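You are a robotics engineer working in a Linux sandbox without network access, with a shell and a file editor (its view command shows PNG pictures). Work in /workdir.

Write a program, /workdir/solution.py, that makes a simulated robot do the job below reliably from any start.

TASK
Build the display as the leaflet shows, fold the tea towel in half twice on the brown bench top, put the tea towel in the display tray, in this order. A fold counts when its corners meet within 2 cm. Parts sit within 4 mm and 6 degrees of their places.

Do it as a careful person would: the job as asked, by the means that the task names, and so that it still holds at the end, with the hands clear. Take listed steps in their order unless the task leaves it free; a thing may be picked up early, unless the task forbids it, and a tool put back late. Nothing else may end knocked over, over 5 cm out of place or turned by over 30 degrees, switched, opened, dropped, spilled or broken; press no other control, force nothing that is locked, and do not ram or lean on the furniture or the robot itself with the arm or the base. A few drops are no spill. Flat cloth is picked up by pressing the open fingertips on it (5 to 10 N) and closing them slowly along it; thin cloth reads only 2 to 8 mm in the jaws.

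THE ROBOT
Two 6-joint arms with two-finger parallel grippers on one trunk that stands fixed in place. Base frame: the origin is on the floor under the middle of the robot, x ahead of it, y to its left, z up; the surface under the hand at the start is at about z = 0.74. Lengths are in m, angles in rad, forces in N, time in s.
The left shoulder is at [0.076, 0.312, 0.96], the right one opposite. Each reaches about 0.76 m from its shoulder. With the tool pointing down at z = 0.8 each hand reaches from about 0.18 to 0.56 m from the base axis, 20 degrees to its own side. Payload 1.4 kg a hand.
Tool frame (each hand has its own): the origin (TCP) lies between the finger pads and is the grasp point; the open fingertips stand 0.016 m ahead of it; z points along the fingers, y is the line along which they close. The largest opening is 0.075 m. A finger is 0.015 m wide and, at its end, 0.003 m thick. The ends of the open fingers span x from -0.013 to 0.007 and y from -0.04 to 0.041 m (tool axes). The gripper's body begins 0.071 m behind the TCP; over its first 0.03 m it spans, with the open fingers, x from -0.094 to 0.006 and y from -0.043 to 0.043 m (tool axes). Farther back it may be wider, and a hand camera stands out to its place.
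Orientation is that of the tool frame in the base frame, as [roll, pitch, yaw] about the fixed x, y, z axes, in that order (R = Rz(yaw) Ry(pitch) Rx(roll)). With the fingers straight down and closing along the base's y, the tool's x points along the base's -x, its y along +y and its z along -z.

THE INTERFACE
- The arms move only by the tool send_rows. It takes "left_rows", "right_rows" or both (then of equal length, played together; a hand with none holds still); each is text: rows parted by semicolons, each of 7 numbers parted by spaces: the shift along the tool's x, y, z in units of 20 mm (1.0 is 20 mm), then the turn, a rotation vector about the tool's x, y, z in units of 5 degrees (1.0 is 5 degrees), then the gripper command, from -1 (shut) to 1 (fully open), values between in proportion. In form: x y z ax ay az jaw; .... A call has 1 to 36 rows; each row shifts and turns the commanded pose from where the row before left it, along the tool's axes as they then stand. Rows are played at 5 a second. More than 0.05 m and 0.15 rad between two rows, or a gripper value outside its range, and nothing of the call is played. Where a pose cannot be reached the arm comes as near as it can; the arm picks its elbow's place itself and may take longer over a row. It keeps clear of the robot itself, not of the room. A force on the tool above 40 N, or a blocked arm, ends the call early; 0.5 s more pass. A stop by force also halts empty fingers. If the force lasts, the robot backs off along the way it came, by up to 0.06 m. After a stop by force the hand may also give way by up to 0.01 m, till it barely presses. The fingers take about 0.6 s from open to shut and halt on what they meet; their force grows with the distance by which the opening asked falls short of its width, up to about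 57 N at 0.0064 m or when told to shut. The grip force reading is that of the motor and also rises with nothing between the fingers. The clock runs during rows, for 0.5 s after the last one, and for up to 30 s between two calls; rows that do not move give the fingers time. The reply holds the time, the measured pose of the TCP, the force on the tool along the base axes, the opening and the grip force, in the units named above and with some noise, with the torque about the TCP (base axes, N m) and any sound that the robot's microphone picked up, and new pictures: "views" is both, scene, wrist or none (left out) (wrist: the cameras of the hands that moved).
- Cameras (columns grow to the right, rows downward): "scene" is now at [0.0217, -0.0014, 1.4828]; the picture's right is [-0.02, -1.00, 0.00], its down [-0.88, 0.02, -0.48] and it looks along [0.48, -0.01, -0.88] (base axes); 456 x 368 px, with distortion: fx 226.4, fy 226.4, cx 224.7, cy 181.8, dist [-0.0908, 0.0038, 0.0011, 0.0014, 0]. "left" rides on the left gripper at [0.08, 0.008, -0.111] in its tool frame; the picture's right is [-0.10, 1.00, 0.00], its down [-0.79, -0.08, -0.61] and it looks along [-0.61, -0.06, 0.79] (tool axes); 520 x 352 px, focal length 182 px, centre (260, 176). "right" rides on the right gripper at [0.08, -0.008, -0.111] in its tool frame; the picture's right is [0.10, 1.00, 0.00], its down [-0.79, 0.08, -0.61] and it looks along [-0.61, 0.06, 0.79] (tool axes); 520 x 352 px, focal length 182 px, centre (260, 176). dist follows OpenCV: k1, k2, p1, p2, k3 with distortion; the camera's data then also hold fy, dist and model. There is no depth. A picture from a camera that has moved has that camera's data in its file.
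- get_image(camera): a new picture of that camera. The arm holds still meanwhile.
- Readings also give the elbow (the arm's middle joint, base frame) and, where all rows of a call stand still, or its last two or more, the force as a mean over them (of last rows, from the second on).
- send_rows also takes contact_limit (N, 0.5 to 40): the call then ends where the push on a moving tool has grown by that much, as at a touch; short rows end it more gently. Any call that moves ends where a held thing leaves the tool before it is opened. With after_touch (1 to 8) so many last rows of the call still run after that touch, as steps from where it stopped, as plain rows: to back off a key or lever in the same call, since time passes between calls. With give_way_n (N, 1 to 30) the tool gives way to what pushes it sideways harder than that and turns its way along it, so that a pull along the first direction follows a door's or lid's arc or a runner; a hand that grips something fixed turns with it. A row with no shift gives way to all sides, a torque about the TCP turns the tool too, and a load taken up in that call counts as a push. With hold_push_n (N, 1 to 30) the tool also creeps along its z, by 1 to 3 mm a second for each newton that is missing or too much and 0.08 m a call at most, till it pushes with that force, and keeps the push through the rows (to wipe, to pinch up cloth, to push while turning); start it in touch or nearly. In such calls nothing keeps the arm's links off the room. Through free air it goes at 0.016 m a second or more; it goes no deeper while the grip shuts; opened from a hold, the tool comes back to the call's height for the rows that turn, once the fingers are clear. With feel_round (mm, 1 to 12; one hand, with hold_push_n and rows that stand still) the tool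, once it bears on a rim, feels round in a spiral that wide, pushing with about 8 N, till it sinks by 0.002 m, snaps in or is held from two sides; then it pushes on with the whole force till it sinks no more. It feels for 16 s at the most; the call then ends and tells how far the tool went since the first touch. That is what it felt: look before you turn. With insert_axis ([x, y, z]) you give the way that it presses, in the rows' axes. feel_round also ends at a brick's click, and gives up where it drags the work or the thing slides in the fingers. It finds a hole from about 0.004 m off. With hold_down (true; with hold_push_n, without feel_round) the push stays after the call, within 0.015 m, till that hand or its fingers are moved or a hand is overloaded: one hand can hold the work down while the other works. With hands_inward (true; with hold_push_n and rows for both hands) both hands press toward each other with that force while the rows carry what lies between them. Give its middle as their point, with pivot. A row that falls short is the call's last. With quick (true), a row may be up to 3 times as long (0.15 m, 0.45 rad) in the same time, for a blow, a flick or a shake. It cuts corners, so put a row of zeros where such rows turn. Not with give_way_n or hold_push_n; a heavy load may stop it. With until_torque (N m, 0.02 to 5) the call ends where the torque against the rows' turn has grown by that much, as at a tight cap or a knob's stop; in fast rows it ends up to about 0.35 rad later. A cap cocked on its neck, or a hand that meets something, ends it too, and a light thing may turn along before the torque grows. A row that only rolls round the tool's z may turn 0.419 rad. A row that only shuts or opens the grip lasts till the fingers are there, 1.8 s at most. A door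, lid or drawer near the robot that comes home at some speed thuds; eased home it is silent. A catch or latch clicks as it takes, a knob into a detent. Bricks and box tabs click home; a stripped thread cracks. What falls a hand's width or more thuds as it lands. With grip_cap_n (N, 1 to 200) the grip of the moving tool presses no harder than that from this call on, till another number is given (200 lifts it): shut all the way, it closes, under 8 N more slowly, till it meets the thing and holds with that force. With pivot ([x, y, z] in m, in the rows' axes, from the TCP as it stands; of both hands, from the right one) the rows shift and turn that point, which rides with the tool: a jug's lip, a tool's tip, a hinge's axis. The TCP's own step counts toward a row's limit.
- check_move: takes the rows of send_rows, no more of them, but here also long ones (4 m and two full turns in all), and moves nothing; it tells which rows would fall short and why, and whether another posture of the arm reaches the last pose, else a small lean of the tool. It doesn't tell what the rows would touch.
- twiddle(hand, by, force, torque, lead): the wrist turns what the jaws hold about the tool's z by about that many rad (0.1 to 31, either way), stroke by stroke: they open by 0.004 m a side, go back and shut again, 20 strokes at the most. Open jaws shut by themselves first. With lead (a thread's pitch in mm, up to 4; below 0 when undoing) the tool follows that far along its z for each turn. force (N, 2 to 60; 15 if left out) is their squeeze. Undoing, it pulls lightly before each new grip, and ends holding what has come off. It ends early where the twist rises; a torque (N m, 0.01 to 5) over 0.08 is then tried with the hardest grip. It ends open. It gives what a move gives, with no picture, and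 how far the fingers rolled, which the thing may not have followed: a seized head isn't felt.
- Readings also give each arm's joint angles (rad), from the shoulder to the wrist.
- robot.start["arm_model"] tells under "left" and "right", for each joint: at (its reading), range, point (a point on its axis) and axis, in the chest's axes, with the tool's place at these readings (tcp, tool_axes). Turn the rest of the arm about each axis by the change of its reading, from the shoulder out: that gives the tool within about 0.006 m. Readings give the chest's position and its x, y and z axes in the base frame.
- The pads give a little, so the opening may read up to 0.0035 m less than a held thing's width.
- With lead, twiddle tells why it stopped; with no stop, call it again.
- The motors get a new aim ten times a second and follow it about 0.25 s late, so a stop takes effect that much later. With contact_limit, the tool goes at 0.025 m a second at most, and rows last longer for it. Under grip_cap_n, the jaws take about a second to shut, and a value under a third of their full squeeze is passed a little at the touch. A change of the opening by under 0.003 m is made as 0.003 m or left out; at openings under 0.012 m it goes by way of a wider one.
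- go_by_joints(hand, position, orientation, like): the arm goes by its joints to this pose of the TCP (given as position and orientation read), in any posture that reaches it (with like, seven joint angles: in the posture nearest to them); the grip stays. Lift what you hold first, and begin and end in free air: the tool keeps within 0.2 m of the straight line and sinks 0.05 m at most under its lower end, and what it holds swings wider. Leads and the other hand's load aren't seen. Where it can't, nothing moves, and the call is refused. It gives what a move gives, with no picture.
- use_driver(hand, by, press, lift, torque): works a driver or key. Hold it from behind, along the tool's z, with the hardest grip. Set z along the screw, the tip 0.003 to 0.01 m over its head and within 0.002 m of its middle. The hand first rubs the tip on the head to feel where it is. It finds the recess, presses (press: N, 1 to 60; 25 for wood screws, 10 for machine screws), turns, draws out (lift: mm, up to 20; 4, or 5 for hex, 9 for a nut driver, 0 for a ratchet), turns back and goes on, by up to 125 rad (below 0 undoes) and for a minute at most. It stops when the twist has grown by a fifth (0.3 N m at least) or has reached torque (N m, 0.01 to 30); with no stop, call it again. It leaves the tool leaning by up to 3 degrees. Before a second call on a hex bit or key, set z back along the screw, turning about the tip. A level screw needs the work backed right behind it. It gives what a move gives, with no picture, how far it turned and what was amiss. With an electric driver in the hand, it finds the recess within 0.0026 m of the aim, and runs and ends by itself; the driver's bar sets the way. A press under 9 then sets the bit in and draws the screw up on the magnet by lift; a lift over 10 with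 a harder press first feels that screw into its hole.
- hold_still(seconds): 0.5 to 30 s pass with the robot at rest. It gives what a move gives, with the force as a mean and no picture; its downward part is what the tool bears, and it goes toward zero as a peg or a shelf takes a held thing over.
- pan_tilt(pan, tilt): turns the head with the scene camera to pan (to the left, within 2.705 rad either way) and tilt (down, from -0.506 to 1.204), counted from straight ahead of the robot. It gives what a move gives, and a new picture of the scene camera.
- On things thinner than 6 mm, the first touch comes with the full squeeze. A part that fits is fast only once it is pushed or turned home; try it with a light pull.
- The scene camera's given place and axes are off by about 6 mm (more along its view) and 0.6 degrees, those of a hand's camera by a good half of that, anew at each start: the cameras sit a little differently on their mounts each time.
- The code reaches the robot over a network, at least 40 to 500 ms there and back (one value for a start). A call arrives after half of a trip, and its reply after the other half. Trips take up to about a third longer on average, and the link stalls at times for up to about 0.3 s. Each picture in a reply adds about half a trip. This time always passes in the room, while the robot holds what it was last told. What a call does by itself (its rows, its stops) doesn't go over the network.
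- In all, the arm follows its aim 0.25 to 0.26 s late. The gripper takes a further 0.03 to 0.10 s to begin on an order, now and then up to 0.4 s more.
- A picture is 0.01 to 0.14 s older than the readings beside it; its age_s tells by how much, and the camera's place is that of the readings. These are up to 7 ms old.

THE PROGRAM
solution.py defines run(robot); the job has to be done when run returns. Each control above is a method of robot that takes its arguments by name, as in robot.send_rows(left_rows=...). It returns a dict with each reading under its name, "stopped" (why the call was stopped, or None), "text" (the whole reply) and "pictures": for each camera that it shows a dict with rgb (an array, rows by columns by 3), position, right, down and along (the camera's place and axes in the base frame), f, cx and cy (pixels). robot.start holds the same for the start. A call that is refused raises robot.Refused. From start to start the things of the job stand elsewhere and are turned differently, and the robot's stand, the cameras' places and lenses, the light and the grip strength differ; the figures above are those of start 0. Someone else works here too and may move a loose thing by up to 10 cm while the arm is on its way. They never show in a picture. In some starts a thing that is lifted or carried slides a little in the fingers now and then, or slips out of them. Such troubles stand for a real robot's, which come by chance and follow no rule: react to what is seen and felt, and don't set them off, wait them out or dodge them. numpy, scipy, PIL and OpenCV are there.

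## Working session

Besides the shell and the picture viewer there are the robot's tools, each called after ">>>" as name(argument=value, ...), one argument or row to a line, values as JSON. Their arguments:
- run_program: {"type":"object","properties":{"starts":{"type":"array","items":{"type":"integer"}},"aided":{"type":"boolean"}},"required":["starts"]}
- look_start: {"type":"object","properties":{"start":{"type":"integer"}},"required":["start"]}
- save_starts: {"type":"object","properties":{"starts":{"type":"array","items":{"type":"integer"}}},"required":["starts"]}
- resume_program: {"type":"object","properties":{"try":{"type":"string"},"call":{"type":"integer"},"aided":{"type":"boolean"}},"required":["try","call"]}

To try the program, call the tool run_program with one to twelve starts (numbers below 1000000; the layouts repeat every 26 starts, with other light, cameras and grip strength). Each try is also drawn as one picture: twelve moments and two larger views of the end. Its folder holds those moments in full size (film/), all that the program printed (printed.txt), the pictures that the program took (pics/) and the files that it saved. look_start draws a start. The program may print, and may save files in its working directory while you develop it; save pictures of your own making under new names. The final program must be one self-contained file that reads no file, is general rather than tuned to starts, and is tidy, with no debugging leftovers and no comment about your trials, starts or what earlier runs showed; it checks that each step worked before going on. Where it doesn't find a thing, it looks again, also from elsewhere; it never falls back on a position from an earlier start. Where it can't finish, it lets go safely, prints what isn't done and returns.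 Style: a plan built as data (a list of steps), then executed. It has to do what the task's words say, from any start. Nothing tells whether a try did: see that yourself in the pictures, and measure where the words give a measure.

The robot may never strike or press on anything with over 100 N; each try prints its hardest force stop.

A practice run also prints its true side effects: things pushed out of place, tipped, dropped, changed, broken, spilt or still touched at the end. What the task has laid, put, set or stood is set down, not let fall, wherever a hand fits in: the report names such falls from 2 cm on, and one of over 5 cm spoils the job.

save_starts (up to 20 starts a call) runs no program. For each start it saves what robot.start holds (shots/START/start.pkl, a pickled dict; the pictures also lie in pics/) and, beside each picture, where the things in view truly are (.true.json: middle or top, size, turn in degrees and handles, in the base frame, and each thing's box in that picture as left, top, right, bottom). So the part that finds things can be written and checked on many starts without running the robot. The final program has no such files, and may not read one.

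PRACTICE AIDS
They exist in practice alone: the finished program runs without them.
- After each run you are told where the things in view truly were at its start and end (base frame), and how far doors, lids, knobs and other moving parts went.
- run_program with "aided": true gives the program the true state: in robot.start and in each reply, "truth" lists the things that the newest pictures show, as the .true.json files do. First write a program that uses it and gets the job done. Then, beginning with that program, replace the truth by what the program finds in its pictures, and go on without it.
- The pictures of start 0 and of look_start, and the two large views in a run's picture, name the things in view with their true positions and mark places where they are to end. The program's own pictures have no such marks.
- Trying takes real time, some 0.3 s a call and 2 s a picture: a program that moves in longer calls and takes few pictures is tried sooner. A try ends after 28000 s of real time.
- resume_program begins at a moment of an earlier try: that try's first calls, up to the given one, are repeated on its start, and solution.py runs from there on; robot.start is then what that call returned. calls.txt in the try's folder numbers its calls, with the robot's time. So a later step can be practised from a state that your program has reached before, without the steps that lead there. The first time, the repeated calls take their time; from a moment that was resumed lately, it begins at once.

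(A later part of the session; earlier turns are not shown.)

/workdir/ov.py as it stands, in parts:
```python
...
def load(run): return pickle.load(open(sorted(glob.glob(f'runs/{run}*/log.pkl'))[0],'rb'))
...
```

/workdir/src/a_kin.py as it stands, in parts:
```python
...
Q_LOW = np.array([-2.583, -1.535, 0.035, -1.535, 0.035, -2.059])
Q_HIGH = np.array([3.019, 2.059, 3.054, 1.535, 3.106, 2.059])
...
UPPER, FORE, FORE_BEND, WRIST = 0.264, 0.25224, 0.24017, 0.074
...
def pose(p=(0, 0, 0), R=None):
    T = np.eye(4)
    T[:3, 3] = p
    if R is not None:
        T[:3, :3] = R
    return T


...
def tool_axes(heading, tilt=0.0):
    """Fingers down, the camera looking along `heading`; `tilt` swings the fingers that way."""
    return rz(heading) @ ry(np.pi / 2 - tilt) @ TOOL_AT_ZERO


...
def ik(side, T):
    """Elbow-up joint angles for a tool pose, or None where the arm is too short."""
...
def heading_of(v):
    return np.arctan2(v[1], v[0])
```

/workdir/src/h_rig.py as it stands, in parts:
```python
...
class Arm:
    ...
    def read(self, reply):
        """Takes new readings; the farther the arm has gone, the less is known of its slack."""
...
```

```bash
cd /workdir && cat src/i_world.py src/d_view.py
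```

```text
STANDING = spread(np.array([12, 12, 0.3]), np.array([0.05, 0.05, 6]))
UNEVEN = spread(np.array([2, 2, 1]), np.array([1.5, 1.5, 3]))
SEATED = spread(np.array([0.5, 0.4, 0.4]), np.array([1.2, 1.2, 1.2]))
JAW_SHADE = slabs((-0.06, 0.005, -0.02, 0.02, -0.06), (-0.06, 0.005, -0.02, 0.02, 0.016))
FINGERTIP = np.array([0.0047, 0.002, 0.0164])
CHECK, STRIPE = 0.046, 0.015
FACING = np.array([[1.0, 0, 0], [0, 1, 0], [-1, 0, 0], [0, -1, 0]])


class Thing(Frame):
    """A rigid thing in the room."""

    def __init__(self, belief, name, shape):
        super().__init__(belief, None, pose(), STANDING)
        self.name, self.shape, self.known, self.play = name, shape, False, STANDING

    def put(self, parent, T, doubt, play):
        """Believes the thing to be at T, fixed to a parent; `play` is how far it may come to shift there."""
        self.reset(parent, T, doubt)
        self.known, self.play = True, play

    @property
    def solids(self):
        return placed(self.shape.solids, self.T) if self.known else []

    @property
    def middle(self):
        return apply(self.T, self.shape.middle)


def doubt_about(point, R, doubt, T):
    """A doubt given about a point along the axes R, in the axes of a thing at T."""
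    A = np.linalg.solve(twist_map(T), twist_map(pose(point, R)))
    return A @ doubt @ A.T


def on_bench(T, rest=pose()):
    """The pose near T at which a thing lies flat on the bench, in one of its ways to rest."""
    flat = pose(UP * BENCH_Z, rz(heading_of(T[:3, :3] @ rest[0, :3]))) @ rest
    return shifted(flat, (T - flat)[:3, 3] * (1, 1, 0))


class Sighting:
    """Points of a frame and the pixels at which they were seen."""

    def __init__(self, points, uv):
        self.points, self.uv = np.repeat(points, 2, 0), np.repeat(uv, 2, 0)
        self.normals, self.weights = np.tile(np.eye(2), (len(uv), 1)), np.full(2 * len(uv), 1 / 0.4 ** 2)


class Outline:
    """The towel as it lies: a rectangle on the bench, and the points at which its sides were last seen."""

    def __init__(self, T, size):
        self.T, self.size, self.seen = T, np.array(size, float), []

    @property
    def middle(self):
        return self.T[:3, 3]

    @property
    def corners(self):
        return apply(self.T, lattice((-0.5, 0.5), (-0.5, 0.5), (0, 0), (2, 2, 1)) * np.r_[self.size, 0])

    def fit(self, seen):
        """Moves the sides onto points that were seen on them; a side without any follows the opposite one."""
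        side = np.concatenate([np.full(len(points), k) for k, points in enumerate(seen)])
        P, n = apply(inv(self.T), np.vstack(seen)), FACING[side]
        A, b = np.c_[np.eye(4)[side], np.cross(P, n)[:, 2]], (P * n).sum(1) - np.tile(self.size / 2, 2)[side]
        habit = np.array([[1, 0, 1, 0, 0], [0, 1, 0, 1, 0]])
        prior, weights = habit.T @ habit * 0.3 + np.eye(5) * 1e-4, np.ones(len(b))
        for width in (0.01, 0.005, 0.003, 0.003):
            d = np.linalg.solve(A.T @ (A * weights[:, None]) + prior, A.T @ (b * weights))
            weights = 1 / (1 + ((A @ d - b) / width) ** 2)
        self.T = self.T @ pose(R=rz(-d[4])) @ pose([*(d[:2] - d[2:4]) / 2, 0])
        self.size, self.seen = self.size + d[:2] + d[2:4], seen


class World:
    """What is known of the robot and the things around it, and how pictures add to that."""

    def __init__(self, robot):
        self.belief = Belief()
        self.rig = Rig(robot, self.belief)
        self.arm = self.rig.arm
        self.neck = Frame(self.belief, None, stated_pose(robot.start["pictures"]["scene"]), spread(0.5, 0.05))
        self.head = Frame(self.belief, self.neck, pose(), spread(np.array([6, 6, 10]), 0.6))
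        self.things = [Thing(self.belief, name, shape) for name, shape in (
            ("leaflet", LEAFLET), ("tray", TRAY), ("post block", BLOCK), ("sign", SIGN), ("label", LABEL),
            ("hoop", HOOP), ("first post", POST), ("second post", POST))]
        self.leaflet, self.tray, self.block, self.sign, self.label, self.hoop, *self.posts = self.things
        self.towel, self.front, self.stripes, self.rail_votes = None, None, None, 0.0

    def picture(self, camera):
        picture = self.rig.robot.get_image(camera=camera)["pictures"][camera]
        return View(picture, self.head if camera == "scene" else self.arm[camera].camera)

    def turn_head(self, pan, tilt):
        picture = self.rig.take(self.rig.robot.pan_tilt(pan=pan, tilt=tilt))["pictures"]["scene"]
        self.neck.local = stated_pose(picture)
        return View(picture, self.head)

    def screens(self, view, thing=None):
        """Everything that can hide a thing in this view."""
        out = [(s, T, 0.001) for other in self.things if other is not thing for s, T in other.solids]
        out += [(s, T, 0.004) for s, T in BEAM[:1]]
        for arm in self.arm.values():
            if view.camera is arm.camera:
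                out += [(s, T, 0.002) for s, T in fingers(arm.tool, arm.width) + placed(PALM, arm.tool)]
                if thing and thing.shape is POST and thing.parent is arm.hand:
                    out.append((JAW_SHADE, arm.tool, 0.0))
            else:
                out += [(s, T, 0.004) for s, T in arm.solids(arm.q, arm.width)]
        return out

    def sight_fingertips(self, side):
        """Calibrates where the hand's camera sits from its open fingertips before a light wall."""
        arm, view = self.arm[side], self.picture(side)
        tips = np.array([FINGERTIP * (1, s, 1) + (0, s * arm.width / 2, 0) for s in (-1, 1)])
        grey, found = view.rgb.mean(2), []
        offsets = np.stack(np.meshgrid(*[np.arange(-14, 14, 0.25)] * 2), -1)
        for tip in tips:
            guess, back = view.project(apply(arm.tool, [tip, tip - (0.01, 0, 0.02)]))
            patch = sample(grey, guess + offsets)
            labels, _ = ndimage.label(patch < (np.percentile(patch, 3) + np.percentile(patch, 70)) / 2)
            finger = offsets[labels == 1 + np.bincount(labels.ravel(), minlength=2)[1:].argmax()]
            if not len(finger):
                return False
            reach = finger @ unit(guess - back)
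            found.append(guess + finger[reach > reach.max() - 0.6].mean(0))
        return self.belief.fuse(view, arm.hand, Sighting(tips, np.array(found)), 20)

    def see(self, view, thing):
        """Refines the pose of a thing near where it is believed. Returns whether it was recognised, None if hidden."""
        shape, screens = thing.shape, self.screens(view, thing)
        shown, whole = (len(in_sight(view, shape, thing.T, some)[0]) for some in (screens, []))
        if not thing.known or shown < max(15, 0.3 * whole):
            return None
        if shape is HOOP and abs(unit(thing.middle - view.T[:3, 3]) @ thing.T[:3, 1]) < 0.3:
            return None
        doubt = self.belief.between(thing, view.camera) + spread(0.7, 0.4)
        match = max((Match(view, shape, anneal(view, shape, thing.T, 2 * doubt, screens, stages), doubt, screens)
                     for stages in (FINE, COARSE)), key=lambda match: match.merit)
        if match.quality < 0.75:
            wide = doubt + thing.play
            moved = Match(view, shape, anneal(view, shape, thing.T, wide, screens), wide, screens)
            if moved.good and moved.merit > match.merit + 0.18:
                self.belief.forget(thing, thing.play, 1.0)
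                match = moved
        if match.good and not self.belief.fuse(view, thing, match, 35):
            self.belief.forget(thing, thing.play, 1.0)
            return self.belief.fuse(view, thing, match, 70)
        return match.good if match.count >= 15 else None

    def orient_tray(self, view):
        """Counts what a picture tells about which end of the tray has the rail, and turns the belief if need be."""
        tray, screens = self.tray, self.screens(view, self.tray)
        doubt = self.belief.between(tray, view.camera) + spread(np.array([3, 10, 0.5]), np.array([0.2, 0.2, 1]))
        kept, turned = (Match(view, TRAY, anneal(view, TRAY, T, doubt, screens), doubt, screens)
                        for T in (tray.T, tray.T @ pose([0, -0.012, 0], rz(np.pi))))
        self.rail_votes += kept.merit - turned.merit
        if self.rail_votes < 0:
            tray.put(None, on_bench(turned.T), STANDING, STANDING)
            self.rail_votes *= -1
            self.see(view, tray)

    def seeds(self, view, thing, rest, near, radius):
        """Spots on the bench where the picture has the colour of a thing that rests this way."""
        shape, cell = thing.shape, 0.005
        z = BENCH_Z + apply(rest, shape.middle)[2]
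        xs, ys = np.arange(0.12, 0.95, cell), np.arange(-0.85, 0.85, cell)
        P = np.stack(np.meshgrid(xs, ys, [z], indexing="ij"), -1).reshape(-1, 3)
        uv = view.project(P)
        tint, blue = (sample(view.tint(colour), uv) * view.shows(uv) for colour in (shape.colour, "blue"))
        size = 0.15 * np.ptp(shape.corners, axis=0).max() / cell
        blobs = (ndimage.gaussian_filter((tint - blue).reshape(len(xs), -1), size)
                 - 1.8 * ndimage.gaussian_filter(tint.reshape(len(xs), -1), 4 * size))
        peaks = ((blobs == ndimage.maximum_filter(blobs, 7)) & (blobs > 0.02)).ravel()
        peaks = np.nonzero(peaks & (np.linalg.norm(P[:, :2] - near[:2], axis=1) < radius))[0]
        peaks = peaks[~hidden(view.T[:3, 3], P[peaks], self.screens(view, thing))]
        return P[peaks[np.argsort(-blobs.ravel()[peaks])[:10]]]

    def find(self, view, thing, near, radius, any_way=False, seeds=None):
        """Searches a part of the bench for a thing. Returns whether it was found."""
        shape, screens, guesses = thing.shape, self.screens(view, thing), []
        size = np.ptp(shape.corners, axis=0).max()
        shifts = lattice((-0.12 * size, 0.12 * size), (-0.12 * size, 0.12 * size), (0, 0), (7, 7, 1))
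        for rest in shape.rests if any_way else shape.rests[:1]:
            for seed in self.seeds(view, thing, rest, near, radius) if seeds is None else seeds:
                tries = []
                for yaw in np.radians(np.arange(0, 360, 12)):
                    T = pose(R=rz(yaw)) @ rest
                    T = shifted(T, seed - apply(T, shape.middle))
                    scores = rate(view, shape, T, np.c_[shifts @ T[:3, :3], 0 * shifts], screens, 2.0)
                    tries.append((scores.max(), shifted(T, shifts[scores.argmax()]), rest))
                guesses += sorted(tries, key=lambda guess: -guess[0])[:3]
        best, others = None, [s for other in self.things if other is not thing and not other.parent for s in other.solids]
        for _, T, rest in sorted(guesses, key=lambda guess: -guess[0])[:6]:
            play = doubt_about(apply(T, shape.middle), np.eye(3), STANDING + any_way * UNEVEN, T)
            doubt = play + doubt_about(apply(T, shape.middle), np.eye(3), spread(np.array([30 * size] * 2 + [2]), 0.6), T)
            T = anneal(view, shape, T, doubt, screens)
            for start in [T] + [T @ pose([0, y, 0], rz(np.pi)) for y in (0, -0.024) if shape is TRAY]:
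                match = Match(view, shape, start, doubt, screens)
                if match.good and match.score > 0.8 and (best is None or match.score > best[0].score) and (
                        any_way or clearance(placed(shape.solids, match.T), others) > -0.004):
                    best = match, on_bench(match.T, rest), play
        if best is None:
            return False
        thing.put(None, best[1], best[2], best[2])
        self.belief.fuse(view, thing, best[0])
        return True

    def cloth_map(self, view, cell):
        """The bench from above: places, how blue each one is, and whether the picture shows it."""
        xs, ys = np.arange(0.1, 0.9, cell), np.arange(-0.8, 0.7, cell)
        P = np.stack(np.meshgrid(xs, ys, [BENCH_Z + 0.002], indexing="ij"), -1)[:, :, 0]
        uv = view.project(P)
        shown = view.shows(uv)
        shown[shown] = ~hidden(view.T[:3, 3], P[shown], self.screens(view))
        return P, uv, shown

    def find_towel(self, view):
        """Finds the towel's rough outline as the largest patch with its blue in it."""
        P, uv, shown = self.cloth_map(view, 0.004)
        blue = (sample(view.tint("blue"), uv) > 0.6) & shown
        pale = ndimage.binary_opening((sample(view.tones(), uv)[..., 0] > 0.33) & shown)
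        labels, count = ndimage.label(pale & ndimage.binary_dilation(blue, iterations=4))
        votes = np.bincount(labels[blue], minlength=count + 2)[1:]
        if votes.max() < 300:
            return False
        middle, size, turn = cv2.minAreaRect(P[labels == 1 + votes.argmax()][:, :2].astype(np.float32))
        quarters = round((turn - (np.degrees(heading_of(self.towel.T[:3, 0])) if self.towel else 0)) / 90)
        self.towel = Outline(pose([*middle, BENCH_Z], rz(np.radians(turn - 90 * quarters))), size[::1 - 2 * (quarters % 2)])
        self.trace_towel(view)
        if self.front is None:
            self.front = self.towel.corners[:, 0].min() - 0.025
            self.stripes = np.sign([self.stripe(view, self.towel.T @ pose(R=rz(a)), 0.12, 0.1) or 1 for a in (0, np.pi / 2)])
        return True

    def stripe(self, view, T, length=CHECK, width=0.02):
        """How far along x the towel's nearest light stripe lies from the origin of a frame on it; None if unseen."""
        local = lattice((-length, length), (-width, width), (0.004, 0.004), (90, 15, 1))
        P = apply(T, local)
        uv = view.project(P)
        shown = view.shows(uv) & ~hidden(view.T[:3, 3], P, self.screens(view))
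        angles = local[shown, :1] * 2 * np.pi / CHECK * (1, 2, 3)
        terms = np.c_[np.cos(angles), np.sin(angles), np.ones(len(angles))]
        fit = np.linalg.lstsq(terms, -sample(view.tones(), uv)[shown, 0], rcond=None)[0]
        if shown.mean() < 0.3 or np.hypot(fit[0], fit[3]) < 0.06:
            return None
        return np.arctan2(fit[3], fit[0]) * CHECK / (2 * np.pi)

    def trace_towel(self, view, reach=0.03):
        """Refines the towel's outline from its edges in a picture. Returns how many points were seen on each side."""
        towel, steps, seen = self.towel, np.arange(-reach, reach, 0.001), []
        screens, half = self.screens(view), np.r_[towel.size / 2, 0]
        for out, along in zip(FACING, np.roll(FACING, 1, 0)):
            places = np.arange(0.01 - abs(half @ along), abs(half @ along) - 0.005, 0.006)
            P = apply(towel.T, out * (half + steps[:, None]) + along * places[:, None, None] + UP * 0.002)
            uv = view.project(P)
            shown = view.shows(uv)
            shown[shown] = ~hidden(view.T[:3, 3], P[shown], screens)
            cloth = np.clip((sample(view.tones(), uv)[..., 0] - 0.3) / 0.15, -1, 1) * shown
            ends = np.clip(np.cumsum(cloth, 1).argmax(1), 8, len(steps) - 10)
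            seen.append(np.array([(line[k] + line[k + 1]) / 2 for line, tone, k in zip(P, cloth, ends)
                                  if tone[k - 8:k].mean() > 0.6 and tone[k + 2:k + 9].mean() < -0.6]).reshape(-1, 3))
        counts = np.array([len(points) for points in seen])
        if counts.sum() > 10:
            towel.fit(seen)
        return counts


# Colours against the bench's own, as means and widths of blueness, pinkness and log brightness.
COLOURS = {
    "bench": ((0.02, 0.0, 0.03), (0.09, 0.04, 0.22)),
    "pine": ((-0.04, -0.17, 0.42), (0.10, 0.06, 0.22)),
    "khaki": ((0.27, -0.10, 0.35), (0.08, 0.04, 0.25)),
    "cream": ((0.50, -0.03, 0.65), (0.11, 0.05, 0.28)),
    "green": ((0.60, -0.16, -0.28), (0.12, 0.06, 0.35)),
    "dark wood": ((-0.13, 0.0, -0.67), (0.13, 0.07, 0.2)),
    "pink": ((0.05, 0.85, -0.15), (0.2, 0.3, 0.35)),
    "blue": ((0.95, 0.10, 0.35), (0.22, 0.08, 0.3)),
    "grey": ((0.52, 0.02, -0.6), (0.12, 0.05, 0.35)),
}


def sample(image, uv):
    """Bilinear samples of an image at an array of pixels."""
    flat = np.asarray(uv, np.float32).reshape(-1, 2)
    grid = np.r_[flat, np.zeros((512 - len(flat) % 512, 2), np.float32)].reshape(-1, 512, 2)
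    out = cv2.remap(image, grid, None, cv2.INTER_LINEAR, borderMode=cv2.BORDER_REPLICATE)
    return out.reshape((-1,) + image.shape[2:])[:len(flat)].reshape(uv.shape[:-1] + image.shape[2:])


def stated_pose(picture):
    axes = np.array([picture["right"], picture["down"], picture["along"]], float).T
    return pose(picture["position"], Rotation.from_matrix(axes).as_matrix())


class View:
    """A picture with the lens that took it and the frame of its camera."""

    def __init__(self, picture, camera):
        self.rgb = np.asarray(picture["rgb"], np.float32)
        self.height, self.width = self.rgb.shape[:2]
        self.camera = camera
        self.f = np.array([picture["f"], picture.get("fy", picture["f"])], float)
        self.centre = np.array([picture["cx"], picture["cy"]], float) - 0.5
        self.dist = np.asarray(picture.get("dist", np.zeros(5)), float)
        self.slopes, self.tints, self.shades = {}, {}, None

    @property
    def T(self):
        return self.camera.T

    def pixels(self, P):
        """Pixels of points given in the camera's frame."""
        xy = np.where(P[..., 2:] > 0.01, P[..., :2] / np.maximum(P[..., 2:], 0.01), 9.0)
        if self.dist.any():
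            k1, k2, p1, p2, k3 = self.dist
            x, y = xy[..., 0], xy[..., 1]
            r2 = np.minimum(x * x + y * y, 3.0)
            k = 1 + r2 * (k1 + r2 * (k2 + r2 * k3))
            xy = np.stack([x * k + 2 * p1 * x * y + p2 * (r2 + 2 * x * x),
                           y * k + p1 * (r2 + 2 * y * y) + 2 * p2 * x * y], -1)
        return xy * self.f + self.centre

    def project(self, P):
        return self.pixels(apply(inv(self.T), P))

    def on_level(self, uv, z):
        """Where the rays through these pixels meet a level plane."""
        K = np.array([[self.f[0], 0, self.centre[0]], [0, self.f[1], self.centre[1]], [0, 0, 1]])
        xy = cv2.undistortPoints(np.asarray(uv, float).reshape(-1, 1, 2), K, self.dist).reshape(-1, 2)
        T = self.T
        d = np.c_[xy, np.ones(len(xy))] @ T[:3, :3].T
        return T[:3, 3] + d * ((z - T[2, 3]) / np.minimum(d[:, 2], -1e-3))[:, None]

    def shows(self, uv, border=3):
        return ((uv > border) & (uv < np.array([self.width, self.height]) - 1 - border)).all(-1)

    def across(self, P, tangents):
        """Pixels of edge points in the camera's frame, and the edges' normals in the picture."""
        uv = self.pixels(P)
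        t = self.pixels(P + tangents * 1e-3) - uv
        t /= np.linalg.norm(t, axis=-1, keepdims=True) + 1e-9
        return uv, np.stack([-t[..., 1], t[..., 0]], -1)

    def contrast(self, uv, normals, blur):
        """How fast the colour changes along and across the normals, per pixel."""
        if blur not in self.slopes:
            smooth = cv2.GaussianBlur(self.rgb, (0, 0), blur)
            self.slopes[blur] = [cv2.Sobel(smooth, cv2.CV_32F, dx, 1 - dx, ksize=1) / 2 for dx in (1, 0)]
        gx, gy = (sample(g, uv) for g in self.slopes[blur])
        nx, ny = normals[..., :1], normals[..., 1:]
        return np.linalg.norm(gx * nx + gy * ny, axis=-1), np.linalg.norm(gx * ny - gy * nx, axis=-1)

    def tones(self):
        """Blueness, pinkness and log brightness of each pixel against the bench's."""
        if self.shades is None:
            r, g, b = np.moveaxis(np.log(cv2.GaussianBlur(self.rgb, (0, 0), 0.7) + 4), -1, 0)
            tones = np.dstack([b - r, r + b - 2 * g, g])
            uv = self.project(lattice((0.2, 0.9), (-0.7, 0.7), (BENCH_Z, BENCH_Z), (70, 140, 1)))
            seen = sample(tones, uv[self.shows(uv)])
            wood = np.array([-0.73, -0.01, 4.55], np.float32)
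            for width in (0.09, 0.06):
                brown = (np.abs(seen - wood) < (0.22, width, 0.7)).all(1)
                if brown.sum() > 40:
                    wood = np.median(seen[brown], 0)
            self.shades = tones - wood
        return self.shades

    def tint(self, colour):
        """For each pixel, how likely it has this colour rather than another."""
        if not self.tints:
            odds = {name: (1 + (((self.tones() - np.float32(mean)) / np.float32(width)) ** 2).sum(-1) / 8) ** -5.5
                    for name, (mean, width) in COLOURS.items()}
            total = sum(odds.values()) + 0.004
            self.tints = {name: value / total for name, value in odds.items()}
        return self.tints[colour]
```

```bash
cd /workdir && cat src/a_kin.py exp/harness.py ov.py t30.py; sed -n 1,89p src/f_shapes.py | head -60
```

```text
import time
from functools import cache
from itertools import islice, product

import cv2
import numpy as np
from scipy import ndimage
from scipy.spatial import ConvexHull
from scipy.spatial.transform import Rotation

UP = np.array([0.0, 0.0, 1.0])
SIDE = {"left": -1.0, "right": 1.0}
Q_LOW = np.array([-2.583, -1.535, 0.035, -1.535, 0.035, -2.059])
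Q_HIGH = np.array([3.019, 2.059, 3.054, 1.535, 3.106, 2.059])
TOOL_AT_ZERO = np.array([[0.0, 0, 1], [0, 1, 0], [-1, 0, 0]])
WRIST_TO_TCP = np.array([0.044, 0.0, 0.1663])
UPPER, FORE, FORE_BEND, WRIST = 0.264, 0.25224, 0.24017, 0.074


def unit(v):
    v = np.asarray(v, float)
    return v / np.linalg.norm(v)


def rot(v):
    return cv2.Rodrigues(np.asarray(v, float))[0]


def rotvec(R):
    return Rotation.from_matrix(R).as_rotvec()


def rx(a):
    c, s = np.cos(a), np.sin(a)
    return np.array([[1, 0, 0], [0, c, -s], [0, s, c]])


def ry(a):
    c, s = np.cos(a), np.sin(a)
    return np.array([[c, 0, s], [0, 1, 0], [-s, 0, c]])


def rz(a):
    c, s = np.cos(a), np.sin(a)
    return np.array([[c, -s, 0], [s, c, 0], [0, 0, 1]])


def pose(p=(0, 0, 0), R=None):
    T = np.eye(4)
    T[:3, 3] = p
    if R is not None:
        T[:3, :3] = R
    return T


def inv(T):
    return pose(-T[:3, :3].T @ T[:3, 3], T[:3, :3].T)


def apply(T, pts):
    return np.asarray(pts, float) @ T[:3, :3].T + T[:3, 3]


def shifted(T, d):
    return pose(T[:3, 3] + d, T[:3, :3])


def wrap(a):
    return (a + np.pi) % (2 * np.pi) - np.pi


def tool_axes(heading, tilt=0.0):
    """Fingers down, the camera looking along `heading`; `tilt` swings the fingers that way."""
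    return rz(heading) @ ry(np.pi / 2 - tilt) @ TOOL_AT_ZERO


def arm_base(side):
    return np.array([0.06, -0.3 * SIDE[side], 0.96])


def links(side, q):
    """Shoulder, elbow, wrist joint, wrist centre and the tool's pose for six joint angles."""
    s = SIDE[side]
    A = rz(s * q[0])
    shoulder = arm_base(side) + A[:, 0] * 0.02
    elbow = shoulder + A @ np.array([np.sin(q[1]), 0, np.cos(q[1])]) * UPPER
    a = q[1] + q[2] - FORE_BEND
    joint = elbow + A @ np.array([np.sin(a), 0, np.cos(a)]) * FORE
    B = A @ ry(q[1] + q[2] + q[3] - np.pi / 2)
    centre = joint + B[:, 0] * WRIST
    R = B @ rz(-s * (q[4] - np.pi / 2)) @ rx(s * q[5]) @ TOOL_AT_ZERO
    return shoulder, elbow, joint, centre, pose(centre + R @ WRIST_TO_TCP, R)


def fk(side, q):
    return links(side, q)[4]


def ik(side, T):
    """Elbow-up joint angles for a tool pose, or None where the arm is too short."""
    s = SIDE[side]
    R = T[:3, :3]
    w = T[:3, 3] - R @ WRIST_TO_TCP - arm_base(side)
    azimuth = np.arctan2(w[1], w[0])
    M = rz(-azimuth) @ R @ TOOL_AT_ZERO.T
    pitch = np.arctan2(-M[2, 0], M[0, 0])
    yaw = np.arcsin(np.clip(M[1, 0], -1, 1))
    roll = np.arctan2(-M[1, 2], M[1, 1])
    r = np.hypot(w[0], w[1]) - 0.02 - WRIST * np.cos(pitch)
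    z = w[2] + WRIST * np.sin(pitch)
    c = (r * r + z * z - UPPER ** 2 - FORE ** 2) / (2 * UPPER * FORE)
    if abs(c) > 1:
        return None
    bend = np.arccos(c)
    q1 = np.arctan2(r, z) - np.arctan2(FORE * np.sin(bend), UPPER + FORE * np.cos(bend))
    q2 = bend + FORE_BEND
    return np.array([s * azimuth, q1, q2, pitch + np.pi / 2 - q1 - q2, np.pi / 2 - s * yaw, s * roll])


def blend(A, B, t):
    R = rot(rotvec(B[:3, :3] @ A[:3, :3].T) * t) @ A[:3, :3]
    return pose(A[:3, 3] + (B[:3, 3] - A[:3, 3]) * t, R)


def gap(A, B):
    """Distance and angle between two poses."""
    return np.linalg.norm(A[:3, 3] - B[:3, 3]), np.linalg.norm(rotvec(A[:3, :3].T @ B[:3, :3]))


def line(A, B, stride=0.025, turn=0.1):
    d, a = gap(A, B)
    n = max(1, int(np.ceil(max(d / stride, a / turn))))
    return [blend(A, B, (k + 1) / n) for k in range(n)]


def heading_of(v):
    return np.arctan2(v[1], v[0])


# ---- development harness ----
import pickle,os,re,glob,traceback
np.set_printoptions(precision=3, suppress=True, linewidth=190)
NAME={'tray':'display tray','post block':'post block','sign':'dark green sign','label':'cream label block','hoop':'little woven hoop','first post':'sign post','second post':'sign post'}
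class Spy:
    def __init__(s,robot,n): s.robot,s.n,s.start,s.Refused,s.pending,s.truth,s.t,s.log=robot,n,robot.start,robot.Refused,None,None,0,[]
    def flush(s):
        if s.pending:
            v,n,cam=s.pending;s.pending=None;w=DEV['job'].world
            s.log.append(dict(n=n,cam=cam,rgb=v.rgb.astype(np.uint8),T=v.T,f=v.f,centre=v.centre,dist=v.dist,truth=s.truth,notes=DEV['notes'],towel=w.towel and w.towel.corners,
                things={t.name:t.T for t in w.things if t.known},tools={h:(a.tool,a.width) for h,a in w.arm.items()},extra=DEV.pop('extra',None)))
            DEV['notes']=[]
    def __getattr__(s,name):
        def call(**k):
            s.flush();r=getattr(s.robot,name)(**k);s.n+=1;s.t=r.get('time_s',s.t);s.truth=r.get('truth',s.truth)
            if r.get('stopped'): print(' [%d %s]'%(s.n,'left' if 'held' in str(r['stopped']) else str(r['stopped'])[:100]),end='')
            return r
        return call
DEV=dict(notes=[])
def dev_names():
    out={k:v for k,v in globals().items() if isinstance(v,(type,Shape))}
    out['spy']=DEV['spy'];return out
def dev_save():
    names={id(v):k for k,v in dev_names().items()}
    class P(pickle.Pickler):
        def persistent_id(s,o): return names.get(id(o))
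    with open('state_%d.pkl'%DEV['spy'].n,'wb') as f: P(f).dump((DEV['job'],DEV['step']))
def dev_load(path):
    names=dev_names()
    class U(pickle.Unpickler):
        def persistent_load(s,k): return names[k]
    return U(open(path,'rb')).load()
def dev_wrap(cls,name,before=None,after=None):
    f=getattr(cls,name)
    def g(*a,**k):
        if before: before(*a)
        r=f(*a,**k)
        if after: after(r,*a)
        return r
    setattr(cls,name,g)
def dev_err(thing):
    c=[t for t in DEV['spy'].truth or [] if t['name']==NAME.get(thing.name) and 'centre' in t]
    if not c: return ''
    t=min(c,key=lambda t:np.linalg.norm(thing.middle-t['centre']))
    return '%s yaw %.0f tilt %.0f/%s'%(((thing.middle-t['centre'])*1000).round().astype(int),(np.degrees(heading_of(thing.T[:3,0]))-t['yaw']+90)%180-90,np.degrees(np.arccos(min(1,thing.T[2,2]))),t.get('tilt'))
def _pic(v,w,*a): DEV['spy'].pending=(v,DEV['spy'].n,a[0] if isinstance(a[0],str) else 'scene')
dev_wrap(World,'picture',after=_pic);dev_wrap(World,'turn_head',after=_pic)
def _match(r,m,*a): DEV.setdefault('m',[]).append('q%.2f s%.2f n%d'%(m.quality,m.score,m.count))
dev_wrap(Match,'__init__',after=_match)
def _see(r,w,v,t):
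    if r is not None: DEV['notes'].append('%s %s %s u%.0f %s'%(t.name,r,'|'.join(DEV.get('m',[])[-2:]),getattr(w.belief,'surprise',0),dev_err(t)))
    DEV['m']=[]
dev_wrap(World,'see',after=_see)
def _trace(r,w,*a): DEV['extra']=[w.towel.corners]+list(w.towel.seen)
dev_wrap(World,'trace_towel',after=_trace)
def _reach(r,e,T):
    if not DEV.setdefault('at',[]) or np.abs(DEV['at'][-1]-r).max()>1e-6: DEV['at'].append(r)
dev_wrap(Entry,'reached',after=_reach)
def _slide(r,*a):
    if CONFIG.get('verbose',1) or not r: print('  ',DEV['spy'].n,r,' '.join('%.0f,%.0f,%.1f'%tuple(o) for o in DEV['at']))
    DEV['at']=[]
dev_wrap(Job,'slide_in',after=_slide)
def _act(name):
    def f(job,*a):
        if CONFIG.get('verbose',1): print(' %d %.0fs %s'%(DEV['spy'].n,DEV['spy'].t,name),*[x if isinstance(x,str) else x.name for x in a if isinstance(x,(str,Thing))])
        dev_save()
    return f
for _n in CONFIG.get('acts','pick set_down hand_over insert drag_tray').split(): dev_wrap(Job,_n,before=_act(_n))
def run(robot):
    res=CONFIG.get('resume');spy=DEV['spy']=Spy(robot,res[1] if res else 0);t0=time.time()
    if res: job,first=dev_load(glob.glob('/workdir/runs/%s*/state_%d.pkl'%res)[0])
    else: job,first=Job(World(spy)),0
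    DEV['job']=job;first=CONFIG.get('first',first)
    try:
        if 'experiment' in globals(): DEV['step']=first;return experiment(job)
        plan=make_plan(job)
        for k,step_ in list(enumerate(plan))[first:CONFIG.get('last',99)+1]:
            if k in CONFIG.get('skip',()): continue
            DEV['step']=k;dev_save()
            if CONFIG.get('verbose',1)>1: print('%d %.0fs == %d %s'%(spy.n,spy.t,k,step_[0]))
            if not carry_out(job,step_): break
            DEV['step']=k+1;dev_save()
    except Exception as e: print(spy.n,repr(e),'<',' < '.join('%s:%d'%(f.name,f.lineno) for f in traceback.extract_tb(e.__traceback__)[::-1][:6]))
    finally:
        spy.flush();pickle.dump(spy.log,open('log.pkl','wb'));print('calls',spy.n,'sim %.0fs real %.0fs'%(spy.t,time.time()-t0))
"""ov.py RUN cols scale n[:x0,y0,x1,y1]...  (n = call number, or a-b range); no n: list notes. RAW=1: no overlay"""
from lib import *
import os
SH={'leaflet':LEAFLET,'tray':TRAY,'post block':BLOCK,'sign':SIGN,'label':LABEL,'hoop':HOOP,'first post':POST,'second post':POST}
class Cam: pass
def load(run): return pickle.load(open(sorted(glob.glob(f'runs/{run}*/log.pkl'))[0],'rb'))
def view_of(e):
    c=Cam();c.T=e['T'];return View(dict(rgb=e['rgb'],f=e['f'][0],fy=e['f'][1],cx=e['centre'][0]+.5,cy=e['centre'][1]+.5,dist=e['dist']),c)
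def draw(e,scale,crop=None):
    v=view_of(e);im=cv2.resize(e['rgb'][:,:,::-1],None,fx=scale,fy=scale,interpolation=cv2.INTER_CUBIC)
    if not os.environ.get('RAW'):
        for name,T in e['things'].items():
            P,_=SH[name].outline(apply(inv(T),v.T[:3,3]));uv=v.project(apply(T,P))
            for p in np.rint((uv[v.shows(uv)]+.5)*scale-.5).astype(int): cv2.circle(im,tuple(map(int,p)),int(scale>1.9),(0,255,0),-1)
        for pts in (e.get('extra') or []):
            uv=v.project(np.atleast_2d(pts))
            for p in np.rint((uv[v.shows(uv)]+.5)*scale-.5).astype(int): cv2.circle(im,tuple(map(int,p)),1,(0,0,255),-1)
    if e['cam']!='scene': im=im[::-1,::-1]
    if crop: x0,y0,x1,y1=[int(c*scale) for c in crop];im=im[y0:y1,x0:x1]
    im=im.copy();cv2.putText(im,'%d %s'%(e['n'],e['cam']),(3,12),0,0.45,(0,0,255),1);return im
if __name__=='__main__':
    if len(sys.argv)<=3:
        lo,hi=map(int,sys.argv[2].split('-')) if len(sys.argv)>2 else (0,9999)
        for e in load(sys.argv[1]):
            if lo<=e['n']<=hi: print(e['n'],e['cam'][0],'; '.join(e['notes']))
        sys.exit()
    ims=[]
    for run in sys.argv[1].split(','):
        L=load(run)
        for a in sys.argv[4:]:
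            a,*c=a.split(':');crop=list(map(int,c[0].split(','))) if c else None
            if a.startswith('L'): sel=L[-int(a[1:]):][:1]
            else: lo,hi=(list(map(int,a.split('-')))*2)[:2];sel=[e for e in L if lo<=e['n']<=hi]
            ims+=[draw(e,float(sys.argv[3]),crop) for e in sel]
    cv2.imwrite('v/a.png',grid(ims,int(sys.argv[2]),1))
from dry import *
import dry as D,os
World.find_towel=lambda w,v:True
World.stripe=lambda *a:None
desc=lambda p:' '.join('%s%.0f'%(h[0],np.degrees(np.arcsin(np.clip(G[2,0],-1,1)))*-1) for h,G in p.items())
def lay(job,L,p):
    job.folds=job.folds
    g=L.goal;D.F.notes.append('%s %.0f '%(g[:2,3].round(2),np.degrees(heading_of(-g[:3,0])))+desc(p)+('' if job.care==1 else '!'))
    D.F.grip.update(left=0,right=0)
wrapm(Job,'lay',lambda j,*a:D.F.grip.update(left=.002,right=.002),lay)
b=Job.best_of
def best(job,o,what):
    r=b(job,o,what);D.F.last=r
    if 'beside' in what: D.F.notes.append('%s %.0f'%(r[0][:2,3].round(2),np.degrees(heading_of(r[0][:3,0]))+90)+('' if job.care==1 else '!'))
    if 'turn' in what: D.F.notes.append('%s %.0f oh%.0f'%(r[0][:2,3].round(2),np.degrees(heading_of(r[0][:3,0])),100*(job.world.front-Outline(r[0],job.world.towel.size).corners[:,0].min()))+('' if job.care==1 else '!'))
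    return r
Job.best_of=best
wrapm(Job,'turn_towel',after=lambda j:setattr(j.world.towel,'T',D.F.last[0]))
def plan(job):
    job.world.stripes=np.ones(2);w=job.world;w.tray.put(None,job.building_place(),STANDING,STANDING)
    for name,f,*a in make_plan(job):
        if name.startswith('fit'): a[0].put(a[1].host,a[1].T,SEATED,SEATED)
    return make_plan(job)[10:]
D.make_plan=plan
if __name__=='__main__':
  for n in map(int,sys.argv[1:]): dry(n,0,0)


def stroke(a, b, radius=0.0, spacing=0.005):
    """Edge points along a line, as rows of place, tangent and the radius of a rod around it."""
    length = np.linalg.norm(np.subtract(b, a))
    count = max(2, round((length - 0.004) / spacing))
    t = np.linspace(0.002 / length, 1 - 0.002 / length, 2 * count + 1)[1::2, None]
    return np.c_[a + np.subtract(b, a) * t, np.tile([*unit(np.subtract(b, a)), radius], (count, 1))]


def circle(T, size, radius=0.0, count=16):
    a = np.arange(count) * 2 * np.pi / count
    out = np.c_[np.cos(a), np.sin(a), 0 * a]
    return np.c_[apply(T, out * size), np.cross(UP, out) @ T[:3, :3].T, np.full(count, radius)]


def loop(x, y0, y1, z, spacing=0.005):
    corners = [(-x, y0, z), (x, y0, z), (x, y1, z), (-x, y1, z)]
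    return np.vstack([stroke(corners[k - 1], corners[k], 0, spacing) for k in range(4)])


def creases(solid, spacing=0.005):
    return np.vstack([stroke(a, b, 0, spacing) for a, b in solid.edges])


def dowel_edges(z0, z1):
    return np.vstack([stroke((0, 0, z0), (0, 0, z1), s * DOWEL, 0.004) for s in (-1, 1)])


def lattice(x, y, z, counts):
    axes = [np.linspace(low, high, n) for (low, high), n in zip((x, y, z), counts)]
    return np.stack(np.meshgrid(*axes), -1).reshape(-1, 3)


class Shape:
    """A kind of thing in its own frame (origin under its middle): bodies, edges, colour and points that have it,
    ways to rest, and dark pits, each with a light point beside it."""

    def __init__(self, solids, edges, colour, core, rests=(), pits=np.zeros((0, 2, 3))):
        self.solids, self.edges, self.colour, self.core, self.pits = solids, np.vstack(edges), colour, core, pits
        self.corners = np.vstack([s.corners for s in solids])
        self.middle = (self.corners.min(0) + self.corners.max(0)) / 2
        self.rests = [pose([0, 0, -(self.corners @ R[2]).min()], R) for R in (np.eye(3), *rests)]

    def outline(self, eye):
        """The edge points that the shape itself does not hide from an eye, and their tangents."""
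        P, tangents = self.edges[:, :3], self.edges[:, 3:6]
        aside = np.cross(tangents, P - eye)
        P = P + aside * self.edges[:, 6:] / (np.linalg.norm(aside, axis=1, keepdims=True) + 1e-9)
        seen = ~np.any([s.hides(eye, P, -0.0009) for s in self.solids], 0)
        return P[seen], tangents[seen]


BENCH_Z = 0.74
DOWEL = 0.006
RAIL_Y, RAIL_Z, HOLE_X = 0.150, 0.028, 0.060
RING = pose([0, 0, 0.057], rx(np.pi / 2))
FLAT = (rx(np.pi / 2), rx(-np.pi / 2))
LABEL_BODY, SIGN_BODY, BLOCK_BODY = box(0.07, 0.012, 0, 0.046), box(0.17, 0.02, 0, 0.05), box(0.17, 0.05, 0, 0.022)
```

```bash
cd /workdir && cat > t41.py <<'E'
from ov import *
L=load('033_start52')
e=[e for e in L if e['notes'] and isinstance(e['notes'][-1],tuple) and e['notes'][-1][1]=='off'][0]
print([t for t in e['truth'] if t['name']=='tea towel'][0])
import json
for n in range(26):
    t=[t for t in json.load(open(f'shots/{n}/pics/000_scene.true.json')) if t['name']=='tea towel'] if os.path.exists(f'shots/{n}/pics/000_scene.true.json') else None
    if t: print(n,np.round(t[0].get('centre',t[0].get('middle'))[:2],2),round(t[0].get('yaw',0)),end='; ')
print()
def ease(side,T):
    q=ik(side,T)
    return -1 if q is None else min((q-Q_LOW).min(),(Q_HIGH-q).min(),0.5*(q[2]-FORE_BEND-0.15))
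for head in (-90,90,0,180):
  for x,y,z in ((0.35,0.22,0.76),(0.35,0.22,1.0),(0.35,0.22,1.25),(0.35,0.0,1.0),(0.42,0.22,1.25),(0.42,-0.03,1.0),(0.35,0.32,1.25)):
    print(head,(x,y,z),' '.join('%5.2f'%ease('left',pose([x,y,z],tool_axes(np.radians(head),np.radians(t)))) for t in (-60,-45,-30,-15,0,15,30,45,60,90)))
E
python3 t41.py; ls shots/0 shots/0/pics
```

```text
{'name': 'tea towel', 'centre': [0.405, 0.093, 0.742], 'corners': [[0.32, -0.131, 0.748], [0.479, -0.14, 0.747], [0.476, 0.321, 0.742], [0.319, 0.326, 0.744]], 'top_z': 0.76, 'own_corners': [[0.474, -0.144, 0.741], [0.479, -0.14, 0.747], [0.476, 0.321, 0.742], [0.477, 0.316, 0.741]], 'lies_open': 0.53}
shots/0:
pics
start.pkl

shots/0/pics:
000_left.json
000_left.png
000_left.true.json
000_right.json
000_right.png
000_right.true.json
000_scene.json
000_scene.png
000_scene.true.jsonTraceback (most recent call last):
  File "/workdir/t41.py", line 7, in <module>
    t=[t for t in json.load(open(f'shots/{n}/pics/000_scene.true.json')) if t['name']=='tea towel'] if os.path.exists(f'shots/{n}/pics/000_scene.true.json') else None
                                                                            ~^^^^^^^^
TypeError: string indices must be integers, not 'str'
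```

```bash
cd /workdir && python3 - <<'E'
import re
s=open('t41.py').read()
a=s.index("for n in range(26)");b=s.index("print()\n")
s=s[:a]+'''for n in range(26):
    J=json.load(open(f'shots/{n}/pics/000_scene.true.json'));J=[v for v in J.values() if isinstance(v,list) and v and isinstance(v[0],dict)][0]
    t=[t for t in J if t['name']=='tea towel'];C=np.array(t[0]['own_corners'])
    print(n,np.round(C.mean(0)[:2],2),round(np.degrees(heading_of(C[1]-C[0]))),end='; ')
'''+s[b:]
open('t41.py','w').write(s)
E
python3 t41.py | tail -n +2
```

```text
0 [0.44 0.11] -1; 1 [0.54 0.03] -1; 2 [ 0.44 -0.09] -1; 3 [0.37 0.  ] -3; 4 [ 0.47 -0.02] -7; 5 [ 0.44 -0.04] -1; 6 [ 0.41 -0.1 ] -3; 7 [0.44 0.06] -1; 8 [0.42 0.04] 0; 9 [0.34 0.06] -1; 10 [0.41 0.07] -3; 11 [0.44 0.04] -12; 12 [ 0.39 -0.04] -1; 13 [0.39 0.01] -1; 14 [ 0.44 -0.04] -1; 15 [0.39 0.11] -1; 16 [0.38 0.04] 2; 17 [0.44 0.06] -1; 18 [ 0.44 -0.09] -1; 19 [0.49 0.11] 4; 20 [0.46 0.09] -1; 21 [ 0.38 -0.05] -6; 22 [ 0.39 -0.04] -1; 23 [ 0.44 -0.09] -1; 24 [0.41 0.03] -3; 25 [0.49 0.07] 2; 
-90 (0.35, 0.22, 0.76)  0.22  0.51  0.73  0.82  0.88  0.76  0.63  0.46  0.21 -3.00
-90 (0.35, 0.22, 1.0) -0.37 -0.21 -0.07  0.04  0.13  0.18  0.21  0.18  0.07 -2.42
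-90 (0.35, 0.22, 1.25) -1.00 -1.00 -1.00 -1.00 -1.00 -1.00 -1.00 -1.00 -1.00 -1.43
-90 (0.35, 0.0, 1.0) -1.00 -1.00 -1.00 -1.00 -0.26  0.16  0.46  0.63  0.71  0.40
-90 (0.42, 0.22, 1.25) -1.00 -1.00 -1.00 -1.00 -1.00 -1.00 -1.00 -1.00 -1.00 -1.00
-90 (0.42, -0.03, 1.0) -1.00 -1.00 -1.00 -1.00 -1.00 -1.00  0.20  0.42  0.58  0.39
-90 (0.35, 0.32, 1.25) -1.00 -1.00 -1.00 -1.00 -1.00 -1.00 -1.00 -1.00 -1.00 -1.00
90 (0.35, 0.22, 0.76)  0.56  0.78  0.65  0.51  0.36  0.21  0.03 -0.19 -0.46 -2.67
90 (0.35, 0.22, 1.0)  0.15  0.22  0.23  0.20  0.14  0.04 -0.10 -0.29 -0.52 -2.21
90 (0.35, 0.22, 1.25) -1.00 -1.00 -1.00 -1.00 -1.00 -1.00 -1.00 -1.00 -1.00 -1.00
90 (0.35, 0.0, 1.0) -0.26 -0.15 -0.13 -0.17 -0.24 -0.34 -1.00 -1.00 -1.00 -1.00
90 (0.42, 0.22, 1.25) -1.00 -1.00 -1.00 -1.00 -1.00 -1.00 -1.00 -1.00 -1.00 -1.00
90 (0.42, -0.03, 1.0) -0.25 -0.13 -0.10 -0.12 -1.00 -1.00 -1.00 -1.00 -1.00 -1.00
90 (0.35, 0.32, 1.25) -1.00 -1.00 -1.00 -1.00 -1.00 -1.00 -1.00 -1.00 -1.00 -1.34
0 (0.35, 0.22, 0.76) -1.00 -0.07  0.30  0.65  0.81  0.75  0.49  0.25  0.05 -1.26
0 (0.35, 0.22, 1.0) -1.00 -0.78 -0.47 -0.18  0.10  0.38  0.66  0.84  0.58  0.06
0 (0.35, 0.22, 1.25) -1.00 -1.00 -1.00 -1.00 -1.00 -1.00 -1.00 -0.25  0.33  0.78
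0 (0.35, 0.0, 1.0) -1.00 -1.00 -1.00 -1.00 -0.25  0.15  0.44  0.62  0.68  0.36
0 (0.42, 0.22, 1.25) -1.00 -1.00 -1.00 -1.00 -1.00 -1.00 -1.00 -1.00  0.30  0.74
0 (0.42, -0.03, 1.0) -1.00 -1.00 -1.00 -1.00 -1.00 -1.00  0.23  0.45  0.62  0.50
0 (0.35, 0.32, 1.25) -1.00 -1.00 -1.00 -1.00 -1.00 -1.00 -1.00 -0.14  0.36  0.79
180 (0.35, 0.22, 0.76) -0.77 -0.70 -0.69 -0.72 -0.77 -0.82 -0.88 -0.93 -0.99 -1.00
180 (0.35, 0.22, 1.0) -0.77 -0.70 -0.69 -0.72 -0.77 -0.82 -0.88 -0.93 -1.02 -1.00
180 (0.35, 0.22, 1.25) -0.77 -0.70 -0.69 -1.00 -1.00 -1.00 -1.00 -1.00 -1.00 -1.00
180 (0.35, 0.0, 1.0) -0.20 -0.10 -0.09 -0.13 -0.20 -0.33 -1.00 -1.00 -1.00 -1.00
180 (0.42, 0.22, 1.25) -0.88 -0.82 -0.80 -1.00 -1.00 -1.00 -1.00 -1.00 -1.00 -1.00
180 (0.42, -0.03, 1.0) -0.38 -0.25 -0.21 -0.22 -1.00 -1.00 -1.00 -1.00 -1.00 -1.00
180 (0.35, 0.32, 1.25) -1.00 -0.98 -0.98 -1.00 -1.00 -1.00 -1.00 -1.00 -1.00 -1.00
```

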